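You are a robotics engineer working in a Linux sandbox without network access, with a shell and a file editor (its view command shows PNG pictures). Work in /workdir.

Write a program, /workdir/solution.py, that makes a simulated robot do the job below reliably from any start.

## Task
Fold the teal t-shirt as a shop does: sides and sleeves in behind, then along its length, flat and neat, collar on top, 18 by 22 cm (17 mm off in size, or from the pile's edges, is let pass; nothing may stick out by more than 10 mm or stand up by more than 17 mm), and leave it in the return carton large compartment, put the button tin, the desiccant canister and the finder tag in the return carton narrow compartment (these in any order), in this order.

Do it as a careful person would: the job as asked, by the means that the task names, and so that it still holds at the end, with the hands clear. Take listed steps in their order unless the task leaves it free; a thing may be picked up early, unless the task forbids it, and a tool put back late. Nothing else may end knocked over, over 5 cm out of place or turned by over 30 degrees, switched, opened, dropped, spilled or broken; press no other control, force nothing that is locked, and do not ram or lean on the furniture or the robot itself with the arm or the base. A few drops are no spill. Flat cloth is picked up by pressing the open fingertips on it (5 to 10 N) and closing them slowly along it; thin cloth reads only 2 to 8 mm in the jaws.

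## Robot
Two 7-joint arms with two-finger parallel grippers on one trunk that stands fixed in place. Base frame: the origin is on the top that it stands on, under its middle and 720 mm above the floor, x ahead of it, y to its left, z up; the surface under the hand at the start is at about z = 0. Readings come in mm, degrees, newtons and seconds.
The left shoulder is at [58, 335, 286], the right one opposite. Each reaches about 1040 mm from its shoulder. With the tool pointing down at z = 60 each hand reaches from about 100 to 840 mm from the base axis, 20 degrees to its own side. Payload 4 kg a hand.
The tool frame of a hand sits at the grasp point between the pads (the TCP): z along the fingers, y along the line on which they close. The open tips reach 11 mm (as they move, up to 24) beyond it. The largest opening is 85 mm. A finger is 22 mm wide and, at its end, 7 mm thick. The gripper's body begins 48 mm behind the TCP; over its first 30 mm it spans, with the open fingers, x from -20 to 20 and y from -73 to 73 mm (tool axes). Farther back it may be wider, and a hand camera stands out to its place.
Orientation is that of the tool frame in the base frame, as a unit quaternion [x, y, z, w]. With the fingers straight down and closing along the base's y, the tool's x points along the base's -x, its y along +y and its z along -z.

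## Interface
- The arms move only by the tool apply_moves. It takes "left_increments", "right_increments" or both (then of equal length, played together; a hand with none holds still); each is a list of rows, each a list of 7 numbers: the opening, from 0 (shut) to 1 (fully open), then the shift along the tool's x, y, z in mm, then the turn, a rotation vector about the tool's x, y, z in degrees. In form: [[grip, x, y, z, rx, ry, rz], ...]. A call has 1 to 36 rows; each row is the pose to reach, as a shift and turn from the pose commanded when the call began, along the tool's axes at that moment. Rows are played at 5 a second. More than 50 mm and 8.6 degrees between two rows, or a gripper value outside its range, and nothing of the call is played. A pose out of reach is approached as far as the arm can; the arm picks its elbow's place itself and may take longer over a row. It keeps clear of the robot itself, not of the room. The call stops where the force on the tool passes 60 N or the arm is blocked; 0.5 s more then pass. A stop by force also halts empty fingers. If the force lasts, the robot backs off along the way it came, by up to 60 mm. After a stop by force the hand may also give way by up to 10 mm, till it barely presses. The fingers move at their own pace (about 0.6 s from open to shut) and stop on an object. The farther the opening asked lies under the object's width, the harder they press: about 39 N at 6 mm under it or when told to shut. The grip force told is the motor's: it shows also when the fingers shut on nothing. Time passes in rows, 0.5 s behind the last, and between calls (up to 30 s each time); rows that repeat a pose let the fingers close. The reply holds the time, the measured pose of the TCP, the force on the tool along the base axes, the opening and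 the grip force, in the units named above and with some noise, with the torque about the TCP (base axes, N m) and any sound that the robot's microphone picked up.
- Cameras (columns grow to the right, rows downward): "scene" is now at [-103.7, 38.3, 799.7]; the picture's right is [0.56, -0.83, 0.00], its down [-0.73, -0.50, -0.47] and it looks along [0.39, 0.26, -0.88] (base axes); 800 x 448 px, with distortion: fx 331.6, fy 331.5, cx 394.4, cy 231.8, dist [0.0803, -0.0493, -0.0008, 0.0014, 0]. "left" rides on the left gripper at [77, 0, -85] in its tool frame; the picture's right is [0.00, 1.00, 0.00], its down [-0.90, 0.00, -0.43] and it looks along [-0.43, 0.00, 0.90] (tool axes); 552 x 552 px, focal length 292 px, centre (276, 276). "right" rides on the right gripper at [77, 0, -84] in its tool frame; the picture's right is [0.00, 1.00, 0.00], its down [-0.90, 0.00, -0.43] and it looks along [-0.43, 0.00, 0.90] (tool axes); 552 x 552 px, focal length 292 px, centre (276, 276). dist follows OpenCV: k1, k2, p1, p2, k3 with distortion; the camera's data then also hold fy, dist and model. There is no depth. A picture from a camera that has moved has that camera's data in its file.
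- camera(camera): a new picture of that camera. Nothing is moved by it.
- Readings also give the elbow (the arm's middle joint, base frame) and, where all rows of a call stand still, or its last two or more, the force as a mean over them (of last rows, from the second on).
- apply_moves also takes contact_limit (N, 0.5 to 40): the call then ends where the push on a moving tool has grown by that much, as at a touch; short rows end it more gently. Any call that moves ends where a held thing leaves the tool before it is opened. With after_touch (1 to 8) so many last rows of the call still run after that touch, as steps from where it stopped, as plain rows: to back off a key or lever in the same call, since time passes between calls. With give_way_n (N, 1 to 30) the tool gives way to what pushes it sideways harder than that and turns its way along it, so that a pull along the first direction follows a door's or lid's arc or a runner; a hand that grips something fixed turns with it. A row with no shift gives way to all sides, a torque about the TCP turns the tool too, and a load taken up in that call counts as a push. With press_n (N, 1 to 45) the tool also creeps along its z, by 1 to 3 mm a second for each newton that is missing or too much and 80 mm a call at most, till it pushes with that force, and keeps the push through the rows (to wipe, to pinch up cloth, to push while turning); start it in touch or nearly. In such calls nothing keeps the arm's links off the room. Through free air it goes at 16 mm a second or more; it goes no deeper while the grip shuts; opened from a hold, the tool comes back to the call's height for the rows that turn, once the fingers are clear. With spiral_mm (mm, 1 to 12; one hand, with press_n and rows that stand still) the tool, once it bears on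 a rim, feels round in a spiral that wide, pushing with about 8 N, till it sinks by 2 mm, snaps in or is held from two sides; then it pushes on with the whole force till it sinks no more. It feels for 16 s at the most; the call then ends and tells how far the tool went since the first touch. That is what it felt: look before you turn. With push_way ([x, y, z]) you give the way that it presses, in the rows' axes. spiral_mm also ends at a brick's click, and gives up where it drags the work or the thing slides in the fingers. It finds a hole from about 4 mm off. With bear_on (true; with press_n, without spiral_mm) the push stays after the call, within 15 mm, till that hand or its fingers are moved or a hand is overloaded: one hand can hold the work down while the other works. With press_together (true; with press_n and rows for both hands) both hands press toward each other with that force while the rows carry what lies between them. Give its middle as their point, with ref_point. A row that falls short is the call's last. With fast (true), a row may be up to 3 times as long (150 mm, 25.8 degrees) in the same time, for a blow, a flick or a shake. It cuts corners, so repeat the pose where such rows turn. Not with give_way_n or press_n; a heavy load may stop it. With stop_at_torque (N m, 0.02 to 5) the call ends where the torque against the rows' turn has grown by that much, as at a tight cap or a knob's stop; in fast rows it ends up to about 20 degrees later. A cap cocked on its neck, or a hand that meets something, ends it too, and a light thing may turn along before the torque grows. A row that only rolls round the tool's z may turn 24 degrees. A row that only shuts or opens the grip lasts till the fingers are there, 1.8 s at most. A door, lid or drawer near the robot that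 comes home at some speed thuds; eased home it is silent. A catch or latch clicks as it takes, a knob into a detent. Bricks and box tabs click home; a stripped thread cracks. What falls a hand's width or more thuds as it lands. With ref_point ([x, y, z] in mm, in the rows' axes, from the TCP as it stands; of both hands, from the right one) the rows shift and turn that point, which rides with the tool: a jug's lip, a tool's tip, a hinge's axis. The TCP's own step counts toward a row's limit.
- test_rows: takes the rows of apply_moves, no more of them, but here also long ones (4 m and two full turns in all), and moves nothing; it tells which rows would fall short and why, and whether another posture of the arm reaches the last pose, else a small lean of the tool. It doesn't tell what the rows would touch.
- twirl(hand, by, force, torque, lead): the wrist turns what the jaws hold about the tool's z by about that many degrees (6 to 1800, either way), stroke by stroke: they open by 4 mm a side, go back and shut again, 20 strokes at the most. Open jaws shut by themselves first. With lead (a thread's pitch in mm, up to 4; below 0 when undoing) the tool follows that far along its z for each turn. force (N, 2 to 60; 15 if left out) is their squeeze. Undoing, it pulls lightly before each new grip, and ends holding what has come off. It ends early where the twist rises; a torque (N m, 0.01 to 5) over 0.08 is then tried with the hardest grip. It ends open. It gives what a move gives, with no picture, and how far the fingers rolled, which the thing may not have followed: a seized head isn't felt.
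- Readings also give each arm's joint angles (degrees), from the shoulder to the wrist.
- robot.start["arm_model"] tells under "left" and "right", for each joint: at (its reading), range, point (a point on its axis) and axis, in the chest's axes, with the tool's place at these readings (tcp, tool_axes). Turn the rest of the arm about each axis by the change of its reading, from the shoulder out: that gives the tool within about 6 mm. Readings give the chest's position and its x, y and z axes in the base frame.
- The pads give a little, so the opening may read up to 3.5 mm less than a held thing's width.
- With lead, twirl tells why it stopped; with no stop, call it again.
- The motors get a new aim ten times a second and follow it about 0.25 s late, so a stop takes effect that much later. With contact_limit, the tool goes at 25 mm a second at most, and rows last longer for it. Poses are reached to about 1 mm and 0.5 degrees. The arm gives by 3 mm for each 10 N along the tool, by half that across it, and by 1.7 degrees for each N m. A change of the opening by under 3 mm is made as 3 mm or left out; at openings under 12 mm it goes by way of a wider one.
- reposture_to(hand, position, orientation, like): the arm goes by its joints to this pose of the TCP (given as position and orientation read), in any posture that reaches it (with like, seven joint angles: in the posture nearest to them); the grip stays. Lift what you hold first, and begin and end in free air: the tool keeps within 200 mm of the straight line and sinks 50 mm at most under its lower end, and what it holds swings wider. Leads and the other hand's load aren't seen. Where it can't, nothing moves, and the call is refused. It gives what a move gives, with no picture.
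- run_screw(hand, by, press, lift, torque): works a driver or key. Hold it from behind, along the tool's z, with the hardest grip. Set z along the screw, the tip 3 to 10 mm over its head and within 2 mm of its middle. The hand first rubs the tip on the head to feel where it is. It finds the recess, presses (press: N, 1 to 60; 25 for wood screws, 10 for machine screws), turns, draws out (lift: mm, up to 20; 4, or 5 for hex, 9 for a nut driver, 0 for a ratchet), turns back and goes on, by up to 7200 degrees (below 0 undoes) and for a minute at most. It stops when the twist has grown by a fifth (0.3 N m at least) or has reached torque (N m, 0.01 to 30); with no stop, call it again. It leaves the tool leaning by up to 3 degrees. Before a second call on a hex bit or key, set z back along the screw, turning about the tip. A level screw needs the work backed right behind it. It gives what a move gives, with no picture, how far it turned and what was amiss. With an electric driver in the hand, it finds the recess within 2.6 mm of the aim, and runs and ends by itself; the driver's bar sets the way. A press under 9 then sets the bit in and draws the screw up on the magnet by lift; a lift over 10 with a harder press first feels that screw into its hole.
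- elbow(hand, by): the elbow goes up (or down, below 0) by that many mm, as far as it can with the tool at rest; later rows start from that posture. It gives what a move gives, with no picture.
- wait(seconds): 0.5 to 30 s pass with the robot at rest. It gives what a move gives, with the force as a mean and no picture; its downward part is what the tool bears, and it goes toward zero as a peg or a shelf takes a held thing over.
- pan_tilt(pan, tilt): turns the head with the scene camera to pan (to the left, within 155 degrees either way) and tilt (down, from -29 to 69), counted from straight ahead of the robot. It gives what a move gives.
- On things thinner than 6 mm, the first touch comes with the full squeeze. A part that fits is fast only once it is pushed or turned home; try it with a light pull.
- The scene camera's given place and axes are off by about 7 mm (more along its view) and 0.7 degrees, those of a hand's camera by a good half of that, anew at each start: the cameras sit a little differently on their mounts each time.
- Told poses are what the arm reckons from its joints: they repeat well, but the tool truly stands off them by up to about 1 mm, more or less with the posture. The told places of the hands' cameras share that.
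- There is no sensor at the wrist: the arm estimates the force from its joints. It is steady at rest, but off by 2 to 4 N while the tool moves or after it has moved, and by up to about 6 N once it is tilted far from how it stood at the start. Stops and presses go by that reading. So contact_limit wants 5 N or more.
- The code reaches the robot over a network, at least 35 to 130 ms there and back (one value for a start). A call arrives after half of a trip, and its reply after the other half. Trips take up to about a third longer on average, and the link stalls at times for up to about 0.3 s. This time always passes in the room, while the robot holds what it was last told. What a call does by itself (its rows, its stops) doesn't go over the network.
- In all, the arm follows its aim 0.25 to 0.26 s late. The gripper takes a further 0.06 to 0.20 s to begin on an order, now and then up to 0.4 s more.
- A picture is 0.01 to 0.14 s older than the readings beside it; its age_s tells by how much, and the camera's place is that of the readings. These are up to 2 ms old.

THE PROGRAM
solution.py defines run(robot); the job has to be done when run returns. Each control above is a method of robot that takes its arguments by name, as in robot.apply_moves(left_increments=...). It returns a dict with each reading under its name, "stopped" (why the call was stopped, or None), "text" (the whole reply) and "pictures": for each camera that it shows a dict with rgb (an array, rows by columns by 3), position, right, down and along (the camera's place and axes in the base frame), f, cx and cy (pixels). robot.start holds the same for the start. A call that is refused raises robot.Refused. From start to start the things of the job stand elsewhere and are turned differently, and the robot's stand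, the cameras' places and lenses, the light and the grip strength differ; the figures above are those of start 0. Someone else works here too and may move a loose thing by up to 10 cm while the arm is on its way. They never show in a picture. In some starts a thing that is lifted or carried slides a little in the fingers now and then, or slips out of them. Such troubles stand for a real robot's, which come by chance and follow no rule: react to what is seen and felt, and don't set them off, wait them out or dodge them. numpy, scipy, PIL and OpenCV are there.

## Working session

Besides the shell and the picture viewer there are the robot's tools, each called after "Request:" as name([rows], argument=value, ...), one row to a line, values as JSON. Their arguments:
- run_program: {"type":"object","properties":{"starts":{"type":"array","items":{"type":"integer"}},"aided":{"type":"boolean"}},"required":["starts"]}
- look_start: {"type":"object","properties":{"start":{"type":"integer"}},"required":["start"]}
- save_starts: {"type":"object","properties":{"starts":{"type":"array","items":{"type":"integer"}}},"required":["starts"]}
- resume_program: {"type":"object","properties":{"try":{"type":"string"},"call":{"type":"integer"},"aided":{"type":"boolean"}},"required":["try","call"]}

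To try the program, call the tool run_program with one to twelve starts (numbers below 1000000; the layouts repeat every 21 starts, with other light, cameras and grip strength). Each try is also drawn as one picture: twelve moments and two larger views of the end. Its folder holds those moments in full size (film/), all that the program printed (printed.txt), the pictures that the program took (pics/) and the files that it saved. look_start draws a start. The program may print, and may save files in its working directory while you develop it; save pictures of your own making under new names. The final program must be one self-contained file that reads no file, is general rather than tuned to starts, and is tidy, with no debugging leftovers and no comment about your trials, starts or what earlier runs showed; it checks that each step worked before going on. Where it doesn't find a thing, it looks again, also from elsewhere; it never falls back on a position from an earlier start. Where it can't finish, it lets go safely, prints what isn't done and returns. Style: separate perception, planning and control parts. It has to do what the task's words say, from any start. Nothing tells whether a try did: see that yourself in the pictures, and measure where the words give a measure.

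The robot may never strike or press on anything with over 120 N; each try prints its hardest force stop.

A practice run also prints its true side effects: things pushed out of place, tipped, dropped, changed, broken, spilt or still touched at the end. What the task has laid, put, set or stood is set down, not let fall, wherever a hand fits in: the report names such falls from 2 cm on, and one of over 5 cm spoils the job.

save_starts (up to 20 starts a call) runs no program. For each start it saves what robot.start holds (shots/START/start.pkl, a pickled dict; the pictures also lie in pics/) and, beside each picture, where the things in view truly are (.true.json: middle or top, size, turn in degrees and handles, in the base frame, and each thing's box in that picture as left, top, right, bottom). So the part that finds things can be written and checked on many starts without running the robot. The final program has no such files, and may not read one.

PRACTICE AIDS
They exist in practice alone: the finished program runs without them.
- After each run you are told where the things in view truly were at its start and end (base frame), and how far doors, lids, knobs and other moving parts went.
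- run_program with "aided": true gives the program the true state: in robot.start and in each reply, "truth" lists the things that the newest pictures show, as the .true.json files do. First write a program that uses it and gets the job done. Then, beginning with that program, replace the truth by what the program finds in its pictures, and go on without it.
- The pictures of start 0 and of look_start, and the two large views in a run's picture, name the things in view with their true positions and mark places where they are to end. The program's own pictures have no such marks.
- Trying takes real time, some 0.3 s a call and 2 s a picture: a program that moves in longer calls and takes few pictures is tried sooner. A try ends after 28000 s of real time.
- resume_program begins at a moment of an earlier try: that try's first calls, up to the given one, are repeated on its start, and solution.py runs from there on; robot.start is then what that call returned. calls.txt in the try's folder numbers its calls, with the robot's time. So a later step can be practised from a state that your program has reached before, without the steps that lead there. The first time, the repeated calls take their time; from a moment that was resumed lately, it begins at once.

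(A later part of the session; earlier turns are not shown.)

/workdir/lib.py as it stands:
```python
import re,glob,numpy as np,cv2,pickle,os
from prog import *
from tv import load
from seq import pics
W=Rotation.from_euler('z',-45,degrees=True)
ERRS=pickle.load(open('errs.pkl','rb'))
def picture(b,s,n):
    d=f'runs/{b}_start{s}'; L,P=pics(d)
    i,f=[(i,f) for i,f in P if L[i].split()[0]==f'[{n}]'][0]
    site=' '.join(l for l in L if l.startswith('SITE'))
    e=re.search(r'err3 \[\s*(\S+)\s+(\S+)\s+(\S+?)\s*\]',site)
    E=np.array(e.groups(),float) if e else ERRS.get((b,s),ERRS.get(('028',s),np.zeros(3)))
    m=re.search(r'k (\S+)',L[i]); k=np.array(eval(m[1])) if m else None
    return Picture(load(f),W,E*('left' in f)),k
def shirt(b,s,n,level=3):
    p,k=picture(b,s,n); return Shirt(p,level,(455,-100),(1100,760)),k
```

View /workdir/runs/037_start91/film.png

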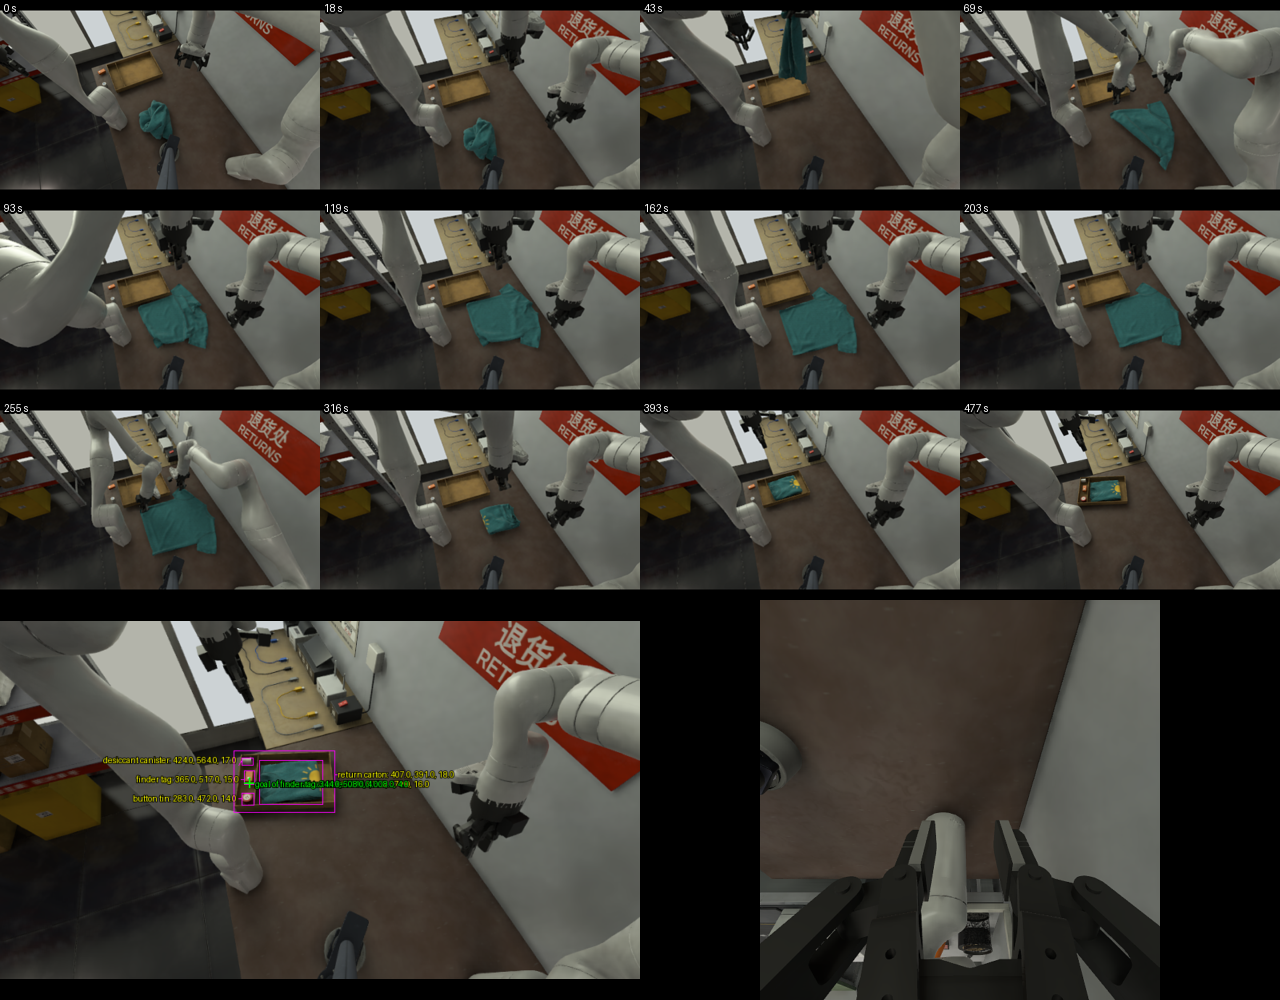

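```bash
cd /workdir && for d in runs/036_* runs/037_*; do echo "== $d"; grep -B1 -A2 "open_and_rise<put_in" $d/log.txt | grep "put_in" | sed -E 's/\| R.*F\[[^]]*\]//; s/stopped in row.*/STOP/; s/^\[([0-9]*) ([0-9]*) t=[0-9.]*\]/\2/; s/<do_job//; s/<put_in//' | paste - - | cut -c1-170; done
```

```text
== runs/036_start36
1662 put_in 2 L[619,114,12] t90 l[0,-3] w36.7 F[0,1,0]  	1665 open_and_rise 6 L[620,114,100] t90 l[0,-3] w47.6 F[0,-1,0]  
1700 put_in 2 L[755,114,16] t-90 l[0,0] w26.1 F[0,-1,4]  	1704 open_and_rise 6 L[755,114,105] t-90 l[0,0] w37.1 F[1,1,-1]  
1737 put_in 2 L[689,114,14] t-89 l[0,0] w49.9 F[0,0,0]  	1741 open_and_rise 6 L[689,114,100] t-89 l[0,0] w60.8 F[1,-1,0]  
== runs/036_start37
5718 put_in 2 L[620,110,12] t90 l[0,-15] w36.8 F[-1,0,4]  	5721 open_and_rise 6 L[619,111,100] t90 l[0,-15] w47.6 F[-1,0,-1]  
6016 put_in 2 L[755,115,16] t-56 l[-3,0] w25.6 F[0,0,5]  	6038 open_and_rise 6 L[755,114,104] t-56 l[-3,0] w36.4 F[1,0,0]  
6160 put_in 2 L[689,113,16] t-91 l[0,0] w50.1 F[-1,-1,3]  STOP	6197 open_and_rise 6 L[690,113,101] t-91 l[0,0] w60.8 F[0,-1,-1]  
== runs/036_start38
1971 put_in 2 L[620,119,12] t-90 l[0,12] w37.2 F[-1,0,3]  	1974 open_and_rise 6 L[620,119,100] t-90 l[0,12] w48.8 F[-1,0,-1]  
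2002 put_in 2 L[756,117,16] t-90 l[0,0] w25.6 F[0,0,2]  	2006 open_and_rise 6 L[756,117,105] t-90 l[0,0] w36.4 F[0,-1,-2]  
2034 put_in 2 L[690,117,14] t-90 l[0,0] w50.0 F[0,0,3]  	2038 open_and_rise 6 L[690,117,101] t-90 l[0,0] w61.2 F[-1,0,-2]  
== runs/036_start39
1762 put_in 2 L[617,113,11] t90 l[0,-6] w37.2 F[-1,-2,-1]  	1764 open_and_rise 6 L[617,113,100] t90 l[0,-6] w48.4 F[0,-1,0]  
1795 put_in 2 L[754,113,16] t-90 l[0,0] w25.6 F[-2,-1,4]  	1799 open_and_rise 6 L[754,113,104] t-90 l[0,0] w36.4 F[0,1,0]  
1830 put_in 2 L[688,114,13] t-89 l[0,0] w50.0 F[-2,0,0]  	1832 open_and_rise 6 L[688,114,100] t-89 l[0,0] w60.8 F[-1,-1,1]  
== runs/036_start40
1616 put_in 2 L[618,115,13] t-90 l[0,4] w37.1 F[-4,0,4]  	1618 open_and_rise 6 L[618,115,101] t-90 l[0,4] w48.1 F[-2,-1,-1]  
1649 put_in 2 L[754,113,15] t-90 l[0,0] w25.5 F[-2,0,2]  	1653 open_and_rise 6 L[754,113,105] t-90 l[0,0] w36.5 F[-1,0,0]  
1688 put_in 2 L[688,114,16] t-90 l[0,0] w49.9 F[-2,-3,3]  STOP	1691 open_and_rise 6 L[688,114,103] t-90 l[0,0] w61.2 F[-3,-2,1]  
== runs/036_start41
1673 put_in 2 L[617,120,11] t-90 l[-3,23] w36.9 F[-1,0,2]  	1676 open_and_rise 6 L[618,120,100] t-90 l[-3,23] w47.5 F[-2,0,2]  
1710 put_in 2 L[755,117,15] t-89 l[0,6] w25.5 F[-2,1,3]  	1714 open_and_rise 6 L[755,116,103] t-90 l[0,6] w36.5 F[-1,0,3]  
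1748 put_in 2 L[688,115,16] t-91 l[0,0] w50.2 F[0,0,2]  STOP	1751 open_and_rise 6 L[688,115,104] t-91 l[0,0] w61.2 F[-1,0,2]  
== runs/036_start42
1674 put_in 2 L[617,115,12] t-90 l[0,0] w36.9 F[-1,1,2]  	1677 open_and_rise 6 L[617,114,100] t-90 l[0,0] w48.3 F[0,1,0]  
1710 put_in 2 L[754,114,18] t-90 l[0,0] w25.5 F[-1,0,1]  STOP	1712 open_and_rise 6 L[753,114,108] t-90 l[0,0] w36.5 F[-1,1,-1]  
1746 put_in 2 L[688,115,15] t-91 l[0,0] w50.2 F[0,0,2]  STOP	1749 open_and_rise 6 L[688,115,102] t-91 l[0,0] w61.9 F[0,0,0]  
== runs/036_start43
1826 put_in 2 L[620,115,13] t-90 l[1,9] w36.8 F[1,1,3]  	1829 open_and_rise 6 L[620,115,100] t-90 l[1,9] w47.6 F[1,1,1]  
1857 put_in 2 L[755,115,16] t-90 l[0,0] w25.5 F[0,0,4]  	1860 open_and_rise 6 L[756,115,103] t-90 l[0,0] w36.3 F[1,1,0]  
1887 put_in 2 L[689,114,13] t-91 l[0,0] w49.9 F[2,1,1]  	1889 open_and_rise 6 L[690,114,101] t-91 l[0,0] w60.7 F[1,1,-1]  
== runs/036_start44
3663 put_in 2 L[617,117,11] t-90 l[0,7] w36.8 F[0,-3,1]  	3665 open_and_rise 6 L[617,117,100] t-90 l[0,7] w47.6 F[-1,-4,1]  
3764 put_in 2 L[687,115,16] t91 l[0,0] w49.9 F[1,-2,2]  STOP	3767 open_and_rise 6 L[687,115,103] t91 l[0,0] w60.7 F[0,-2,1]  
3802 put_in 2 L[755,115,16] t-90 l[0,0] w26.0 F[-2,-2,4]  	3805 open_and_rise 6 L[754,114,104] t-90 l[0,0] w37.3 F[-1,-4,2]  
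== runs/036_start47
1719 put_in 2 L[617,110,13] t90 l[0,-17] w37.2 F[-1,0,2]  STOP	1722 open_and_rise 6 L[617,111,102] t90 l[1,-17] w48.8 F[1,0,0]  
1773 put_in 2 L[753,115,15] t-58 l[0,0] w25.6 F[0,0,2]  	1775 open_and_rise 6 L[753,115,104] t-58 l[0,0] w36.4 F[0,1,0]  
1807 put_in 2 L[687,115,14] t91 l[0,0] w50.0 F[0,1,-1]  	1809 open_and_rise 6 L[688,115,100] t91 l[0,0] w60.8 F[0,3,-1]  
== runs/036_start48
5521 put_in 2 L[620,114,13] t-90 l[0,0] w36.8 F[0,0,2]  STOP	5524 open_and_rise 6 L[620,114,102] t-90 l[0,0] w48.0 F[0,0,2]  
5553 put_in 2 L[755,113,16] t-90 l[0,0] w26.0 F[0,1,3]  	5556 open_and_rise 6 L[755,114,105] t-90 l[0,0] w37.7 F[0,0,1]  
5584 put_in 2 L[690,114,14] t-91 l[0,0] w50.0 F[1,1,2]  	5587 open_and_rise 6 L[689,114,101] t-91 l[0,0] w60.8 F[0,1,0]  
== runs/036_start49
== runs/037_start50
== runs/037_start51
1941 put_in 2 L[619,116,13] t-90 l[0,7] w37.2 F[0,0,1]  STOP	1943 open_and_rise 6 L[619,116,102] t-90 l[0,7] w48.7 F[-1,2,1]  
1969 put_in 2 L[755,114,15] t-90 l[0,0] w26.0 F[0,2,0]  	1971 open_and_rise 6 L[755,113,104] t-90 l[0,0] w37.2 F[-1,1,1]  
1998 put_in 2 L[688,115,15] t-91 l[0,0] w49.9 F[0,0,2]  	2001 open_and_rise 6 L[689,114,99] t-91 l[0,0] w60.8 F[0,0,-1]  
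== runs/037_start52
1691 put_in 2 L[619,114,12] t90 l[0,-9] w37.4 F[1,-1,-1]  	1693 open_and_rise 6 L[619,113,100] t90 l[0,-9] w48.8 F[0,-2,-3]  
1726 put_in 2 L[756,116,18] t-90 l[0,0] w25.5 F[0,0,2]  STOP	1729 open_and_rise 6 L[755,116,109] t-90 l[0,0] w36.3 F[1,-2,-2]  
1760 put_in 2 L[688,116,13] t-88 l[0,0] w50.7 F[-2,0,-3]  	1762 open_and_rise 6 L[688,116,102] t-88 l[0,0] w62.5 F[1,-1,-2]  
== runs/037_start53
1883 put_in 2 L[618,115,11] t-90 l[0,6] w37.2 F[-1,1,-1]  	1886 open_and_rise 6 L[618,116,101] t-90 l[0,6] w48.7 F[-1,0,-2]  
1916 put_in 2 L[753,115,17] t-90 l[0,0] w25.6 F[-2,-1,3]  	1919 open_and_rise 6 L[753,114,105] t-90 l[0,0] w36.3 F[-1,0,-1]  
1947 put_in 2 L[687,114,14] t-90 l[0,0] w50.0 F[-2,0,-1]  	1949 open_and_rise 6 L[687,114,100] t-91 l[0,0] w60.9 F[-2,0,0]  
== runs/037_start54
1639 put_in 2 L[619,116,13] t-90 l[0,0] w37.3 F[0,-1,3]  STOP	1641 open_and_rise 6 L[619,116,102] t-90 l[0,0] w48.9 F[0,-1,1]  
1669 put_in 2 L[755,115,15] t-90 l[0,0] w25.7 F[0,0,2]  	1672 open_and_rise 6 L[756,115,103] t-90 l[0,0] w36.5 F[0,0,0]  
1701 put_in 2 L[689,115,14] t-90 l[0,0] w50.0 F[0,0,2]  	1705 open_and_rise 6 L[690,115,99] t-90 l[0,0] w60.8 F[0,-1,0]  
== runs/037_start55
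1769 put_in 2 L[618,112,12] t90 l[0,-12] w36.8 F[0,1,0]  	1771 open_and_rise 6 L[618,111,101] t90 l[0,-12] w47.6 F[2,0,-1]  
1802 put_in 2 L[755,114,17] t-90 l[0,0] w25.6 F[-1,-1,5]  	1806 open_and_rise 6 L[755,114,105] t-90 l[0,0] w36.4 F[0,0,0]  
1835 put_in 2 L[688,115,16] t-90 l[0,0] w50.0 F[0,2,3]  STOP	1837 open_and_rise 6 L[688,115,103] t-90 l[0,0] w60.8 F[0,1,1]  
== runs/037_start56
1663 put_in 2 L[617,119,11] t-90 l[1,22] w37.1 F[2,0,2]  	1665 open_and_rise 6 L[617,119,100] t-90 l[1,21] w47.7 F[0,-2,-1]  
1694 put_in 2 L[752,114,16] t-90 l[0,0] w25.6 F[1,0,1]  STOP	1696 open_and_rise 6 L[752,114,106] t-90 l[0,0] w36.5 F[1,-1,-1]  
1725 put_in 2 L[687,113,15] t-90 l[0,0] w49.9 F[0,0,1]  STOP	1729 open_and_rise 6 L[687,113,100] t-90 l[0,0] w60.8 F[0,0,0]  
== runs/037_start57
1992 put_in 2 L[619,114,12] t-89 l[0,3] w36.8 F[1,2,3]  	1994 open_and_rise 6 L[619,114,100] t-89 l[0,3] w47.7 F[1,1,2]  
2040 put_in 2 L[756,115,16] t-60 l[0,0] w25.6 F[3,1,6]  	2042 open_and_rise 6 L[755,115,104] t-60 l[0,0] w36.5 F[0,0,1]  
2071 put_in 2 L[688,114,16] t-90 l[0,0] w49.9 F[1,0,4]  STOP	2074 open_and_rise 6 L[689,114,102] t-90 l[0,0] w60.8 F[1,1,0]  
== runs/037_start58
1915 put_in 2 L[618,112,13] t91 l[0,-15] w36.6 F[-2,2,1]  STOP	1917 open_and_rise 6 L[618,112,102] t91 l[0,-15] w48.1 F[0,1,2]  
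1950 put_in 2 L[755,114,16] t90 l[0,-3] w25.9 F[0,1,3]  	1953 open_and_rise 6 L[755,115,104] t90 l[0,-3] w36.3 F[-1,1,-1]  
1982 put_in 2 L[689,116,16] t-89 l[0,0] w50.0 F[0,2,1]  STOP	1985 open_and_rise 6 L[690,115,103] t-89 l[0,0] w61.0 F[0,2,0]  
== runs/037_start59
1733 put_in 2 L[617,118,12] t-90 l[0,12] w37.2 F[0,0,1]  STOP	1736 open_and_rise 6 L[617,118,101] t-90 l[0,12] w48.8 F[1,0,-1]  
1788 put_in 2 L[753,117,17] t-17 l[0,0] w25.6 F[1,2,2]  STOP	1806 open_and_rise 6 L[753,115,105] t-17 l[0,0] w36.4 F[0,3,0]  
1837 put_in 2 L[695,119,13] t-91 l[0,0] w50.0 F[-1,1,0]  	1839 open_and_rise 6 L[694,120,101] t-91 l[0,0] w61.6 F[1,2,0]  
== runs/037_start70
3896 put_in 2 L[517,112,12] t91 l[-6,-15] w37.1 F[1,3,2]  STOP	3901 open_and_rise 6 L[519,111,101] t91 l[-6,-15] w48.3 F[0,2,0]  
3950 put_in 2 L[656,114,16] t-90 l[0,0] w25.6 F[0,0,2]  STOP	3954 open_and_rise 6 L[656,114,106] t-90 l[0,0] w36.5 F[0,1,0]  
4004 put_in 2 L[588,115,14] t89 l[0,0] w49.9 F[0,0,3]  STOP	4008 open_and_rise 6 L[588,114,100] t89 l[0,0] w60.8 F[0,1,-1]  
== runs/037_start91
1997 put_in 2 L[518,111,14] t91 l[-6,-15] w37.1 F[1,-3,0]  STOP	1999 open_and_rise 6 L[519,111,103] t91 l[-6,-15] w48.8 F[1,-2,-1]  
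2047 put_in 2 L[652,117,16] t0 l[-9,0] w25.6 F[1,-2,0]  STOP	2059 open_and_rise 6 L[651,117,106] t0 l[-9,0] w36.5 F[0,0,-2]  
2092 put_in 2 L[607,124,11] t-1 l[0,0] w28.0 F[1,-1,-1]  	2103 open_and_rise 6 L[606,125,99] t-1 l[0,0] w35.5 F[0,0,-3]  
```

```bash
cd /workdir && for s in 57 59; do echo == $s; awk '/pick_up/{f=1} f' runs/037_start$s/log.txt | sed -E 's/\| R.*F\[[^]]*\]//; s/left k .* open [0-9.]*//' | grep -A22 -B8 "not in the fingers" | cut -c1-150; done
```

```text
== 57
     [165] 
[166 2002 t=368.6] look<search 4 L[614,187,348] t-90 l[0,-10] w0.0 F[3,1,1]  
     [167]  but [619,117,14] 0 des [680,211,17] 0 fin [783,219,11] 0 ret [684,-17,18] 0
[168 2007 t=372.0] pick_up<do_job 8 L[680,211,83] t-46 l[0,0] w48.3 F[0,1,1]  
     [169]  but [619,117,14] 0 des [680,211,17] 0 fin [783,219,11] 0 ret [684,-17,18] 0
[170 2009 t=373.0] pick_up<do_job 1 L[682,209,53] t-46 l[0,0] w48.3 F[4,2,5]  
[171 2012 t=375.2] pick_up<do_job 1 L[682,209,13] t-46 l[0,0] w48.3 F[2,0,1]  
[172 2013 t=376.5] pick_up<do_job 3 L[681,209,13] t-45 l[0,0] w0.0 F[3,3,0]  
PRINT desiccant canister: it is not in the fingers
[173 2015 t=379.1] open_and_rise<let_go 6 L[682,209,102] t-45 l[0,0] w33.9 F[2,2,2]  
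[174 2017 t=381.1] look<see_carton 7 L[687,38,358] t-90 l[0,-10] w0.0 F[1,1,1]  
     [175] 
[176 2020 t=382.8] look<search 4 L[616,188,348] t-90 l[0,-10] w0.0 F[2,0,0]  
     [177]  but [619,117,14] 0 des [593,192,17] 0 fin [783,219,11] 0 ret [684,-17,18] 0
[178 2025 t=385.6] pick_up<do_job 8 L[594,192,82] t-90 l[0,0] w55.7 F[1,1,1]  
     [179]  but [619,117,14] 0 des [593,192,17] 0 fin [783,219,11] 0 ret [684,-17,18] 0
[180 2027 t=386.8] pick_up<do_job 1 L[592,192,52] t-90 l[0,0] w55.7 F[2,2,1]  
[181 2029 t=389.0] pick_up<do_job 1 L[593,193,12] t-90 l[0,0] w55.7 F[1,2,2]  
[182 2032 t=390.2] pick_up<do_job 3 L[593,192,12] t-90 l[0,0] w25.6 F[2,2,0]  
[183 2033 t=391.3] pick_up<do_job 2 L[592,192,61] t-90 l[0,0] w25.6 F[0,2,2]  
[184 2037 t=393.5] put_in<do_job 8 L[756,115,60] t-60 l[0,0] w25.6 F[3,0,2]  
[185 2040 t=396.0] put_in<do_job 2 L[756,115,16] t-60 l[0,0] w25.6 F[3,1,6]  
[186 2042 t=397.8] open_and_rise<put_in 6 L[755,115,104] t-60 l[0,0] w36.5 F[0,0,1]  
[187 2045 t=399.9] look<see_carton 7 L[687,38,358] t-91 l[0,-10] w0.0 F[-1,2,1]  
     [188] 
[189 2047 t=401.0] look<see_carton 1 L[687,38,357] t-90 l[0,-10] w0.0 F[0,2,1]  
     [190] 
[191 2050 t=402.7] look<search 4 L[615,187,348] t-90 l[0,-10] w0.0 F[2,3,2]  
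     [192]  but [619,117,14] 0 des [756,115,21] 0 fin [783,219,11] 0 ret [684,-17,18] 0
[193 2055 t=405.7] pick_up<do_job 10 L[782,218,78] t-19 l[0,0] w72.0 F[2,2,2]  
     [194]  but [619,117,14] 0 des [756,115,21] 0 fin [783,219,11] 0 ret [684,-17,18] 0
== 59
     [135] 
[136 1745 t=291.8] look<search 4 L[613,189,348] t-90 l[0,-10] w0.0 F[0,0,0]  
     [137]  but [618,119,14] 0 des [681,216,17] 0 fin [794,186,11] 0 ret [685,-16,18] 0
[138 1749 t=294.3] pick_up<do_job 8 L[681,214,82] t-41 l[0,0] w48.4 F[1,0,2]  
     [139]  but [618,119,14] 0 des [681,216,17] 0 fin [794,186,11] 0 ret [685,-16,18] 0
[140 1752 t=295.3] pick_up<do_job 1 L[681,214,52] t-41 l[0,0] w48.4 F[0,1,1]  
[141 1754 t=297.5] pick_up<do_job 1 L[681,214,12] t-41 l[0,0] w48.4 F[2,0,2]  
[142 1756 t=298.7] pick_up<do_job 3 L[681,214,12] t-41 l[0,0] w0.0 F[0,4,0]  
PRINT desiccant canister: it is not in the fingers
[143 1758 t=300.7] open_and_rise<let_go 6 L[681,214,103] t-41 l[0,0] w34.0 F[2,1,1]  
[144 1761 t=303.4] look<see_carton 7 L[685,39,358] t-90 l[0,-10] w0.0 F[-1,3,2]  
     [145] 
[146 1765 t=305.9] look<search 4 L[613,187,349] t-90 l[0,-10] w0.0 F[-1,1,0]  
     [147]  but [618,119,14] 0 des [626,207,17] 0 fin [794,186,11] 0 ret [685,-16,18] 0
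[148 1771 t=308.8] pick_up<do_job 10 L[626,207,82] t-26 l[0,0] w56.4 F[-1,0,0]  
     [149]  but [618,119,14] 0 des [626,207,17] 0 fin [794,186,11] 0 ret [685,-16,18] 0
[150 1774 t=309.8] pick_up<do_job 1 L[627,206,52] t-26 l[0,0] w56.4 F[1,1,2]  
[151 1776 t=312.0] pick_up<do_job 1 L[627,206,12] t-26 l[0,0] w56.4 F[-1,-1,2]  
[152 1777 t=313.2] pick_up<do_job 3 L[627,206,13] t-26 l[0,0] w25.6 F[0,1,-1]  
[153 1779 t=314.2] pick_up<do_job 2 L[627,206,60] t-26 l[0,0] w25.6 F[-1,0,-1]  
[154 1783 t=317.0] put_in<do_job 7 L[753,117,60] t-17 l[0,0] w25.6 F[1,1,2]  
[155 1788 t=319.8] put_in<do_job 2 L[753,117,17] t-17 l[0,0] w25.6 F[1,2,2]  stopped in row 2 (left hand): the force on the tool changed by as much as
[156 1806 t=322.3] open_and_rise<put_in 6 L[753,115,105] t-17 l[0,0] w36.4 F[0,3,0]  
[157 1810 t=325.0] look<see_carton 10 L[684,39,357] t-90 l[0,-10] w0.0 F[1,3,2]  
     [158] 
[159 1813 t=326.1] look<see_carton 1 L[691,44,358] t-90 l[0,-10] w0.0 F[1,2,2]  
     [160] 
[161 1817 t=328.5] look<search 4 L[622,193,348] t-90 l[0,-10] w0.0 F[0,3,1]  
     [162]  but [624,124,14] 0 des [764,123,21] 0 fin [794,186,11] 0 ret [692,-12,18] 0
[163 1822 t=332.1] pick_up<do_job 9 L[790,184,78] t-79 l[0,0] w72.4 F[0,1,1]  
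     [164]  but [624,124,14] 0 des [764,123,21] 0 fin [794,186,11] 0 ret [692,-12,18] 0 gre [895,-214,7] 90 yel [1066,-128,3] None
```

```bash
cd /workdir && cat pl.py | head -40; rm -f view/a.png; python pl.py 037 z=1.4 c=[-1] k=4
```

```text
"""pl.py batch [only=]: mat pile, landed pile, final pile (close) of each start"""
import sys,re,glob,cv2,numpy as np,prog as S
from lib import *
o=dict(a.split('=') for a in sys.argv[2:] if '=' in a); R=[]; b=sys.argv[1]; z=float(o.get('z',1))
for d in sorted(glob.glob(f'runs/{b}_*'),key=lambda d:int(d.split('start')[-1])):
    s=int(d.split('start')[-1])
    if 'only' in o and str(s) not in o['only'].split(','): continue
    L,P=pics(d); T=[]
    for i,f in P:
        if not (i+1<len(L) and L[i+1].startswith('PILE')): continue
        n=int(L[i].split()[0][1:-1]); c=np.array(re.search(r'PILE \[\s*(\S+)\s+(\S+?)\s*\]',L[i+1]).groups(),float)
        p,k=picture(b,s,n); g=np.dstack(np.meshgrid(np.arange(-115,115,1/z),np.arange(135,-135,-1/z)))+c
        im=p.colours(g,16)[...,::-1]; im=np.clip(im*150/np.median(im[...,1]),0,255).astype(np.uint8).copy()
        if k is not None:
            for j,q in enumerate(k): cv2.circle(im,(int((q[0]-c[0]+115)*z),int((135-q[1]+c[1])*z)),3,(0,0,255) if j<2 else (255,255,255),1)
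        m=re.search(r'top \S+',L[i]); cv2.putText(im,f"{s}:{n} "+(m[0] if m else ''),(3,14),0,.5,(0,255,255)); T.append(im)
    T=[T[i] for i in eval(o.get('c','range(len(T))')) if i<len(T)] if T else T
    R+=T
k=int(o.get('k',6))
while len(R)%k: R.append(0*R[0])
cv2.imwrite('view/a.png',np.vstack([np.hstack(R[i:i+k]) for i in range(0,len(R),k)]))
```

View /workdir/view/a.png

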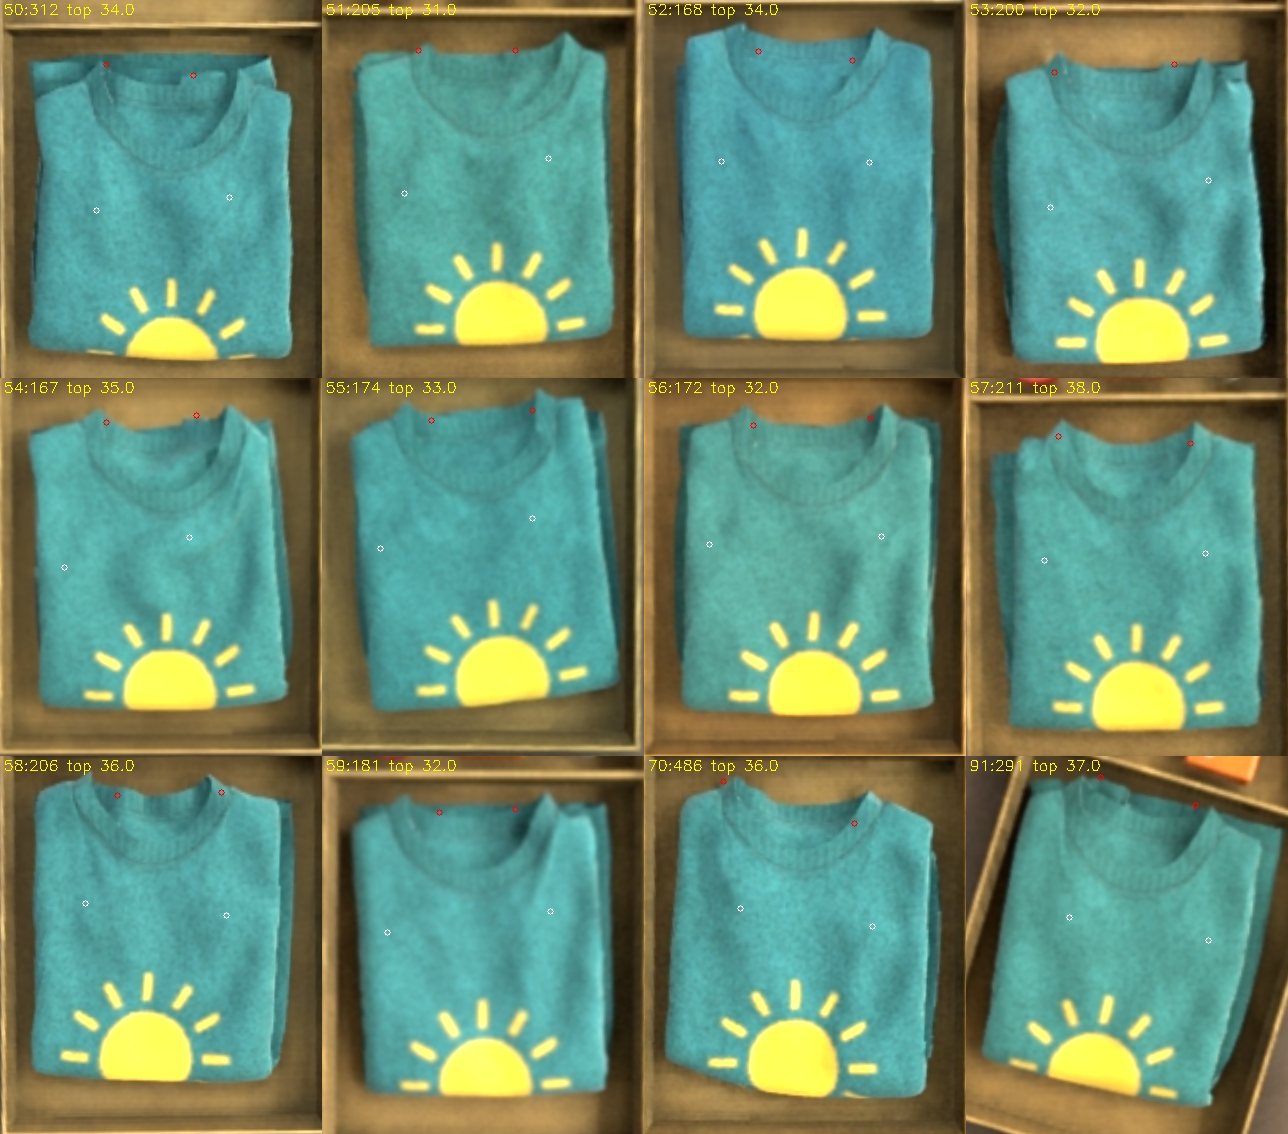

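```bash
cd /workdir && cat t23.py; for b in 035 036 037; do python t23.py $b; done; grep -n "PILE\|PRINT\|BODY" runs/037_start50/log.txt | cut -c1-110
```

```text
import sys,re,glob,numpy as np,prog as S
from lib import *
b=sys.argv[1]
for d in sorted(glob.glob(f'runs/{b}_*'),key=lambda d:int(d.split('start')[-1])):
    s=int(d.split('start')[-1]); L,P=pics(d)
    I=[i for i,f in P if i+1<len(L) and L[i+1].startswith('PILE')]
    if len(I)<3: continue
    i=I[-1]; n=int(L[i].split()[0][1:-1]); c=np.array(re.search(r'PILE \[\s*(\S+)\s+(\S+?)\s*\]',L[i+1]).groups(),float)
    p,k=picture(b,s,n); pile=Pile(p,16,c); neck=np.array(eval(re.search(r'neck (\S+)',L[i])[1]))
    far=pile.size[1]/2; f=pile.frame
    top=np.percentile(pile.printed[:,1],98)
    print(s,pile.size.round(),'far-print',round(far-top),'far-neck',round(far-f.local(neck[:2])[1]),'neck x',round(f.local(neck[:2])[0]),'print x',round(np.median(pile.printed[:,0])),'n',len(pile.printed),'far-hem',(far-f.local(k[:2,:2])[:,1]).round(),'hem x',f.local(k[:2,:2])[:,0].round(),'out',round(pile.sticks_out()),round(pile.fill,2))
24 [182. 218.] far-print 160 far-neck 14 neck x -1 print x 1 n 2697 far-hem [11.  4.] hem x [-31.  36.] out 5 0.93
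25 [187. 221.] far-print 159 far-neck 13 neck x -7 print x -5 n 3034 far-hem [12. 17.] hem x [-24.  32.] out 10 0.91
30 [178. 219.] far-print 162 far-neck 14 neck x 2 print x 3 n 2534 far-hem [15. 23.] hem x [-31.  24.] out 8 0.93
31 [188. 217.] far-print 164 far-neck 28 neck x 0 print x 0 n 2357 far-hem [ 6. 14.] hem x [-52.  40.] out 2 0.95
32 [182. 218.] far-print 161 far-neck 22 neck x 4 print x 2 n 2681 far-hem [ 6. 22.] hem x [-32.  40.] out 3 0.93
33 [184. 212.] far-print 158 far-neck 16 neck x 2 print x 6 n 2442 far-hem [4. 4.] hem x [-40.  26.] out 2 0.96
34 [181. 216.] far-print 158 far-neck 12 neck x -3 print x -2 n 2726 far-hem [14. 10.] hem x [-34.  27.] out 7 0.93
35 [189. 221.] far-print 170 far-neck 41 neck x 7 print x 9 n 2190 far-hem [ 2. 19.] hem x [-49.  38.] out 12 0.92
36 [185. 217.] far-print 164 far-neck 21 neck x 3 print x 8 n 2439 far-hem [ 9. -1.] hem x [-34.  26.] out 3 0.95
37 [211. 217.] far-print 113 far-neck 45 neck x 41 print x 49 n 1375 far-hem [93. 80.] hem x [-48.  15.] out 33 0.64
38 [185. 215.] far-print 154 far-neck 13 neck x -7 print x -2 n 2909 far-hem [14.  1.] hem x [-36.  34.] out 2 0.94
39 [188. 216.] far-print 159 far-neck 13 neck x -5 print x -7 n 2511 far-hem [6. 4.] hem x [-24.  41.] out 7 0.92
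40 [184. 214.] far-print 157 far-neck 13 neck x 2 print x 2 n 2870 far-hem [5. 8.] hem x [-41.  30.] out 7 0.92
41 [190. 222.] far-print 158 far-neck 14 neck x -6 print x -6 n 3107 far-hem [12. 14.] hem x [-44.  34.] out 8 0.91
42 [181. 217.] far-print 161 far-neck 17 neck x -2 print x -1 n 2529 far-hem [5. 3.] hem x [-29.  28.] out 4 0.94
43 [187. 219.] far-print 158 far-neck 15 neck x -3 print x 2 n 3073 far-hem [12.  4.] hem x [-53.  37.] out 7 0.91
44 [183. 220.] far-print 160 far-neck 14 neck x -5 print x -4 n 2718 far-hem [ 8. 14.] hem x [-32.  25.] out 6 0.92
47 [184. 215.] far-print 158 far-neck 16 neck x 5 print x -1 n 2763 far-hem [13.  6.] hem x [-29.  34.] out 4 0.94
48 [187. 217.] far-print 161 far-neck 14 neck x -6 print x -3 n 2354 far-hem [6. 7.] hem x [-21.  30.] out 7 0.9
50 [188. 218.] far-print 170 far-neck 24 neck x 3 print x 8 n 1872 far-hem [ 9. 17.] hem x [-40.  22.] out 4 0.94
51 [184. 219.] far-print 158 far-neck 16 neck x 11 print x 8 n 3117 far-hem [ 9. 11.] hem x [-42.  27.] out 9 0.92
52 [185. 226.] far-print 156 far-neck 12 neck x 0 print x -3 n 3397 far-hem [20. 26.] hem x [-33.  34.] out 8 0.92
53 [193. 223.] far-print 159 far-neck 16 neck x 6 print x 7 n 3339 far-hem [14. 11.] hem x [-48.  38.] out 10 0.9
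54 [183. 216.] far-print 156 far-neck 18 neck x 2 print x 2 n 2878 far-hem [10.  7.] hem x [-35.  29.] out 9 0.91
55 [187. 220.] far-print 155 far-neck 12 neck x 4 print x 4 n 3288 far-hem [14. 13.] hem x [-30.  43.] out 7 0.92
56 [190. 220.] far-print 156 far-neck 14 neck x 6 print x 4 n 3249 far-hem [14. 10.] hem x [-38.  46.] out 9 0.91
57 [193. 221.] far-print 155 far-neck 15 neck x 4 print x 6 n 3338 far-hem [10. 17.] hem x [-46.  48.] out 9 0.9
58 [186. 218.] far-print 151 far-neck 15 neck x -16 print x -11 n 3448 far-hem [14. 11.] hem x [-33.  41.] out 8 0.93
59 [185. 214.] far-print 156 far-neck 14 neck x -7 print x 0 n 2800 far-hem [12. 10.] hem x [-30.  24.] out 6 0.93
70 [192. 223.] far-print 152 far-neck 17 neck x -15 print x -4 n 3529 far-hem [ 4. 28.] hem x [-66.  29.] out 10 0.9
91 [190. 216.] far-print 159 far-neck 19 neck x -9 print x -4 n 2496 far-hem [-0.  5.] hem x [-44.  27.] out 4 0.92
18:BODY [162. 110.] 22.3 miss 94.8 worst 223 area 36 span 270
35:BODY [270. -21.] 18.8 miss 53.2 worst 140 area 71 span 415
49:BODY [372.  49.] -3.6 miss 6.9 worst 15 area 142 span 491
58:BODY [358.   9.] 0.1 miss 3.4 worst 8 area 146 span 489
66:BODY [303.   6.] -0.0 miss 2.6 worst 9 area 147 span 496
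74:BODY [302.  46.] 0.4 miss 2.5 worst 6 area 148 span 496
102:PILE [ 304. -188.] 1 [191. 230.] out 9 fill 0.92 print 331 False
119:PILE [682. -23.] 6 [184. 216.] out 4 fill 0.93 print 2344 True
126:PILE [684. -17.] 6 [188. 224.] out 11 fill 0.91 print 2574 False
127:PRINT t-shirt: pile of 188 by 224 mm,11 mm stick out
136:BODY [720. 123.] -19.0 miss 89.5 worst 179 area 37 span 247
147:BODY [ 396. -137.] 12.2 miss 105.5 worst 245 area 24 span 209
164:BODY [ 481. -118.] -77.3 miss 31.7 worst 66 area 86 span 261
181:BODY [368.   6.] -2.8 miss 46.5 worst 113 area 84 span 429
200:BODY [283. -89.] 15.5 miss 42.2 worst 125 area 80 span 404
217:BODY [261. -18.] 9.9 miss 46.1 worst 138 area 84 span 419
231:BODY [353.  50.] 1.6 miss 5.5 worst 17 area 141 span 485
240:BODY [359.  10.] -1.6 miss 3.3 worst 12 area 145 span 486
248:BODY [308.  10.] 0.8 miss 2.7 worst 11 area 145 span 489
256:BODY [303.  54.] 0.6 miss 3.0 worst 11 area 146 span 487
264:BODY [352.  55.] 1.2 miss 3.0 worst 11 area 146 span 489
276:BODY [358.   9.] -0.5 miss 3.2 worst 11 area 146 span 488
285:BODY [307.   6.] 1.0 miss 2.9 worst 14 area 146 span 491
293:BODY [308.  53.] 1.0 miss 2.7 worst 10 area 147 span 486
319:PILE [ 315. -178.] 4 [188. 227.] out 10 fill 0.9 print 323 False
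334:PILE [682. -28.] 1 [186. 219.] out 5 fill 0.93 print 1739 False
341:PILE [682. -27.] 0 [189. 218.] out 4 fill 0.94 print 1875 False
342:PRINT t-shirt: pile of 189 by 218 mm,4 mm stick out
352:BODY [647. 112.] 21.4 miss 87.4 worst 186 area 39 span 239
363:BODY [ 374. -130.] 18.6 miss 112.9 worst 235 area 22 span 186
380:BODY [253.   3.] 35.1 miss 81.9 worst 211 area 36 span 323
397:BODY [305. -65.] 19.5 miss 40.0 worst 158 area 87 span 398
417:BODY [274. -23.] 28.1 miss 62.4 worst 170 area 59 span 353
434:BODY [296. -18.] 7.6 miss 41.8 worst 125 area 76 span 337
454:BODY [262. -36.] 20.0 miss 55.2 worst 144 area 68 span 394
471:BODY [308. -18.] 13.5 miss 58.2 worst 166 area 67 span 400
490:BODY [334.  37.] -13.4 miss 72.1 worst 178 area 48 span 324
507:BODY [282. -22.] 27.3 miss 53.3 worst 160 area 69 span 372
524:BODY [251. -95.] 10.8 miss 53.0 worst 182 area 80 span 441
541:BODY [238.  42.] 0.5 miss 18.2 worst 54 area 129 span 496
549:BODY [257.  -4.] -1.8 miss 15.2 worst 44 area 133 span 488
557:BODY [323.  16.] -3.1 miss 6.9 worst 26 area 142 span 495
565:BODY [316.  54.] 0.2 miss 6.5 worst 23 area 143 span 492
580:BODY [254.  47.] -0.4 miss 6.8 worst 25 area 143 span 496
596:BODY [245.  12.] 1.2 miss 6.5 worst 26 area 144 span 494
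611:BODY [322.  17.] -3.7 miss 5.8 worst 23 area 144 span 496
626:BODY [313.  50.] 0.1 miss 5.3 worst 18 area 145 span 491
650:BODY [256. -86.] 22.0 miss 53.6 worst 164 area 76 span 453
668:BODY [370.  59.] -1.0 miss 12.9 worst 37 area 134 span 492
683:BODY [365.   6.] -2.6 miss 6.4 worst 33 area 144 span 501
699:BODY [287.  12.] 4.6 miss 4.3 worst 23 area 146 span 501
714:BODY [295.  45.] 1.3 miss 3.9 worst 17 area 148 span 496
729:BODY [353.  47.] -0.5 miss 2.8 worst 15 area 148 span 494
744:BODY [362.  12.] -1.1 miss 3.8 worst 14 area 148 span 494
759:BODY [291.  10.] 3.0 miss 3.8 worst 21 area 147 span 494
774:BODY [296.  46.] 0.2 miss 3.5 worst 13 area 149 span 491
805:PRINT t-shirt: the side fold is off its line
819:BODY [294.  47.] 2.1 miss 41.2 worst 75 area 77 span 197
839:BODY [305. -15.] 7.2 miss 67.1 worst 185 area 67 span 426
859:PRINT t-shirt: the left hand has no hold of the t-shirt
863:PRINT t-shirt: the t-shirt would not lie flat
868:PRINT stopped: the t-shirt could not be folded
869:PRINT not done: teal t-shirt,button tin,desiccant canister,finder tag
```

```bash
cd /workdir && cat t20.py; for b in 036 037; do python t20.py $b; done; cat sv.py | head -30
```

```text
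import glob,re,sys,numpy as np,prog as S
from lib import *
b=sys.argv[1]
for d in sorted(glob.glob(f'runs/{b}_*'),key=lambda d:int(d.split('start')[-1])):
    s=int(d.split('start')[-1]); L=open(d+'/log.txt').read().split('\n')
    I=[i for i,l in enumerate(L) if 'fold_length' in l and l.startswith('[')]
    if not I: continue
    K=lambda l:(np.array(eval(re.search(r'k (\S+)',l)[1])),np.array(eval(re.search(r'neck (\S+)',l)[1])))
    H=lambda l:np.array([eval(x) for x in re.findall(r'[LR](\[[-\d,]+\])',l)]); Wd=lambda l:re.findall(r' w(\S+)',l)
    k0,n0=K([l for l in L[:I[0]] if ' k [' in l][-1]); pin=[L[i] for i in I if 'pinch<' in L[i]][-1]; dr=[L[i] for i in I if 'draw<' in L[i]]
    k1,n1=K([l for l in L[I[0]:] if ' k [' in l][0]); P=[i for i,l in enumerate(L) if l.startswith('PILE')]
    k2,n2=K(L[P[0]-1]); m=re.findall(r'-?\d+\.?\d*',L[P[0]]); fold=float(m[1])+float(m[4])/2
    k3,n3=K(L[P[-1]-1]); cp=[l for l in L if 'pinch<carry' in l][-1]
    print(s,'strip',k0[:2,1]-n0[1],'depth',(k0[:2,1].mean()-H(pin)[:,1]).round(),Wd(pin),'hang',k1[:2,2]-168,'neck move',n2[1]-n1[1],'hand-neck',H(dr[-1])[:,1]-n2[1],'hem-neck',k2[:2,1]-n2[1],'fold-neck',fold-n2[1],'L',m[4],'carry',H(cp)[:,1]-n2[1],Wd(cp),'END',k3[:2,1]-n3[1])
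36 strip [412 424] depth [18. 26.] ['2.7', '6.6'] hang [18 10] neck move 1 hand-neck [43 42] hem-neck [13  7] fold-neck 207.5 L 225. carry [44 37] ['6.6', '8.6'] END [11 22]
37 strip [403 415] depth [15. 24.] ['6.8', '2.9'] hang [15 -1] neck move 0 hand-neck [24 22] hem-neck [17 17] fold-neck 202.5 L 227. carry [29 26] ['6.4', '8.5'] END [-15 -24]
38 strip [417 425] depth [21. 29.] ['4.0', '7.2'] hang [19  7] neck move -1 hand-neck [47 47] hem-neck [18 15] fold-neck 214.0 L 230. carry [43 41] ['8.4', '9.6'] END [ 0 12]
39 strip [418 423] depth [20. 24.] ['3.2', '3.6'] hang [17 10] neck move 3 hand-neck [39 42] hem-neck [14 12] fold-neck 214.5 L 227. carry [44 44] ['8.8', '8.0'] END [7 8]
40 strip [412 413] depth [16. 24.] ['2.9', '7.2'] hang [20  7] neck move -1 hand-neck [48 45] hem-neck [13 23] fold-neck 208.0 L 232. carry [38 36] ['8.1', '8.4'] END [8 6]
41 strip [417 422] depth [18. 22.] ['2.7', '3.0'] hang [15  9] neck move 0 hand-neck [47 45] hem-neck [18 27] fold-neck 219.0 L 232. carry [42 44] ['7.6', '10.3'] END [ 1 -1]
42 strip [416 421] depth [22. 26.] ['3.4', '4.6'] hang [26  9] neck move 0 hand-neck [44 47] hem-neck [9 9] fold-neck 216.5 L 225. carry [40 42] ['8.0', '8.4'] END [11 15]
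43 strip [416 420] depth [18. 24.] ['3.2', '5.3'] hang [22  8] neck move 1 hand-neck [44 45] hem-neck [9 9] fold-neck 213.5 L 229. carry [39 41] ['7.1', '7.1'] END [ 4 10]
44 strip [417 406] depth [2. 6.] ['2.8', '3.2'] hang [16  3] neck move 0 hand-neck [51 50] hem-neck [18 42] fold-neck 225.0 L 236. carry [48 48] ['7.1', '8.1'] END [ 6 -1]
47 strip [414 424] depth [19. 25.] ['3.6', '8.4'] hang [15 -1] neck move 0 hand-neck [44 45] hem-neck [15 12] fold-neck 210.5 L 229. carry [39 40] ['8.4', '6.8'] END [ 3 10]
48 strip [415 422] depth [18. 28.] ['3.6', '7.1'] hang [22  4] neck move 0 hand-neck [44 40] hem-neck [13 24] fold-neck 208.5 L 231. carry [40 37] ['9.9', '9.2'] END [9 5]
50 strip [421 423] depth [10. 17.] ['7.3', '4.1'] hang [12 11] neck move 0 hand-neck [56 55] hem-neck [22 30] fold-neck 225.0 L 230. carry [59 54] ['8.1', '8.1'] END [15  7]
51 strip [416 417] depth [18. 26.] ['3.1', '3.7'] hang [19 14] neck move -1 hand-neck [44 45] hem-neck [12 15] fold-neck 212.0 L 228. carry [43 37] ['6.8', '8.4'] END [5 5]
52 strip [415 415] depth [12. 16.] ['8.5', '6.3'] hang [12  2] neck move -2 hand-neck [49 48] hem-neck [25 26] fold-neck 219.5 L 235. carry [41 44] ['8.1', '8.9'] END [ -8 -14]
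53 strip [416 418] depth [22. 21.] ['7.6', '6.3'] hang [13 -2] neck move 0 hand-neck [43 46] hem-neck [21 27] fold-neck 223.5 L 235. carry [37 40] ['6.7', '7.1'] END [0 6]
54 strip [409 420] depth [16. 24.] ['2.7', '3.5'] hang [15 12] neck move -1 hand-neck [46 45] hem-neck [13 26] fold-neck 210.0 L 228. carry [45 33] ['7.3', '6.8'] END [ 7 12]
55 strip [408 406] depth [10. 19.] ['2.4', '3.2'] hang [23 13] neck move 0 hand-neck [46 43] hem-neck [ 9 19] fold-neck 208.5 L 229. carry [41 38] ['6.8', '7.6'] END [-5  2]
56 strip [415 416] depth [14. 20.] ['3.2', '3.2'] hang [15  7] neck move 0 hand-neck [44 45] hem-neck [20 21] fold-neck 214.0 L 232. carry [39 39] ['8.3', '7.0'] END [0 5]
57 strip [420 415] depth [22. 22.] ['3.5', '5.1'] hang [20  6] neck move -2 hand-neck [47 48] hem-neck [18 19] fold-neck 220.0 L 232. carry [37 42] ['8.0', '7.2'] END [ 4 -1]
58 strip [416 420] depth [20. 22.] ['3.0', '7.0'] hang [21  5] neck move -1 hand-neck [46 44] hem-neck [16 19] fold-neck 212.0 L 232. carry [40 41] ['8.1', '9.2'] END [1 3]
59 strip [412 418] depth [19. 26.] ['4.8', '4.0'] hang [19 15] neck move 0 hand-neck [46 46] hem-neck [15 18] fold-neck 213.5 L 231. carry [42 35] ['8.4', '7.6'] END [2 4]
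70 strip [422 420] depth [26. 19.] ['2.9', '2.6'] hang [10 -4] neck move 1 hand-neck [47 49] hem-neck [22 26] fold-neck 215.5 L 231. carry [34 57] ['8.0', '8.3'] END [ 16 -14]
91 strip [420 414] depth [25. 29.] ['8.8', '7.2'] hang [14  7] neck move 0 hand-neck [46 47] hem-neck [20 17] fold-neck 204.5 L 223. carry [37 40] ['8.8', '7.2'] END [26  6]
"""sv.py batch start [a= n= k=]: the surveys of one run with the step that followed and the first pinch"""
import sys,re,cv2,numpy as np,prog as S
from lib import *
o=dict(a.split('=') for a in sys.argv[3:]); b,s=sys.argv[1],int(sys.argv[2]); L,P=pics(f'runs/{b}_start{s}'); T=[]; r=float(o.get('r',1.7))
for i,f in P:
    if 'left' not in f or not L[i+1].startswith('BODY'): continue
    n=int(L[i].split()[0][1:-1]); p,k=picture(b,s,n); g=np.dstack(np.meshgrid(np.arange(-30,720,r),np.arange(160,-470,-r)))
    im=p.colours(g,3)[...,::-1]; im=np.clip(im*110/np.median(im[...,1]),0,255).astype(np.uint8).copy(); px=lambda q:(int((q[0]+30)/r),int((160-q[1])/r))
    if k is not None:
        for j,q in enumerate(k): cv2.circle(im,px(q),4,(0,0,255) if j<2 else (255,255,255),1)
    j=i+2
    while j<len(L) and not L[j].startswith('BODY') and 'look<survey' not in L[j]: j+=1
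    nx=L[i+2:j]; m=re.search(r'lay_by_\w+|draw_out|pull_out|fold_\w+|fetch_back|too near',' '.join(nx))
    for h,c in (('L',(0,255,255)),('R',(255,0,255))):
        q=[x for l in nx if 'pinch<' in l for x in re.findall(h+r'(\[[-\d,]+\]) t\S+ l\S+ w(\S+)',l) if eval(x[0])[2]<15 and float(x[1])<12]
        if q: cv2.drawMarker(im,px(eval(q[0][0])),c,cv2.MARKER_CROSS,12,2)
    cv2.putText(im,f"{s}:{n} {m[0] if m else ''}",(3,14),0,.5,(0,255,255)); T.append(im)
T=T[int(o.get('a',0)):int(o.get('n',12))]; k=int(o.get('k',4))
while len(T)%k: T.append(0*T[0])
cv2.imwrite('view/a.png',np.vstack([np.hstack(T[i:i+k]) for i in range(0,len(T),k)]))
```

```bash
cd /workdir && rm -f view/a.png; python sv.py 037 50 a=20 n=50 k=6 r=2.6
```

```text
(no output)
```

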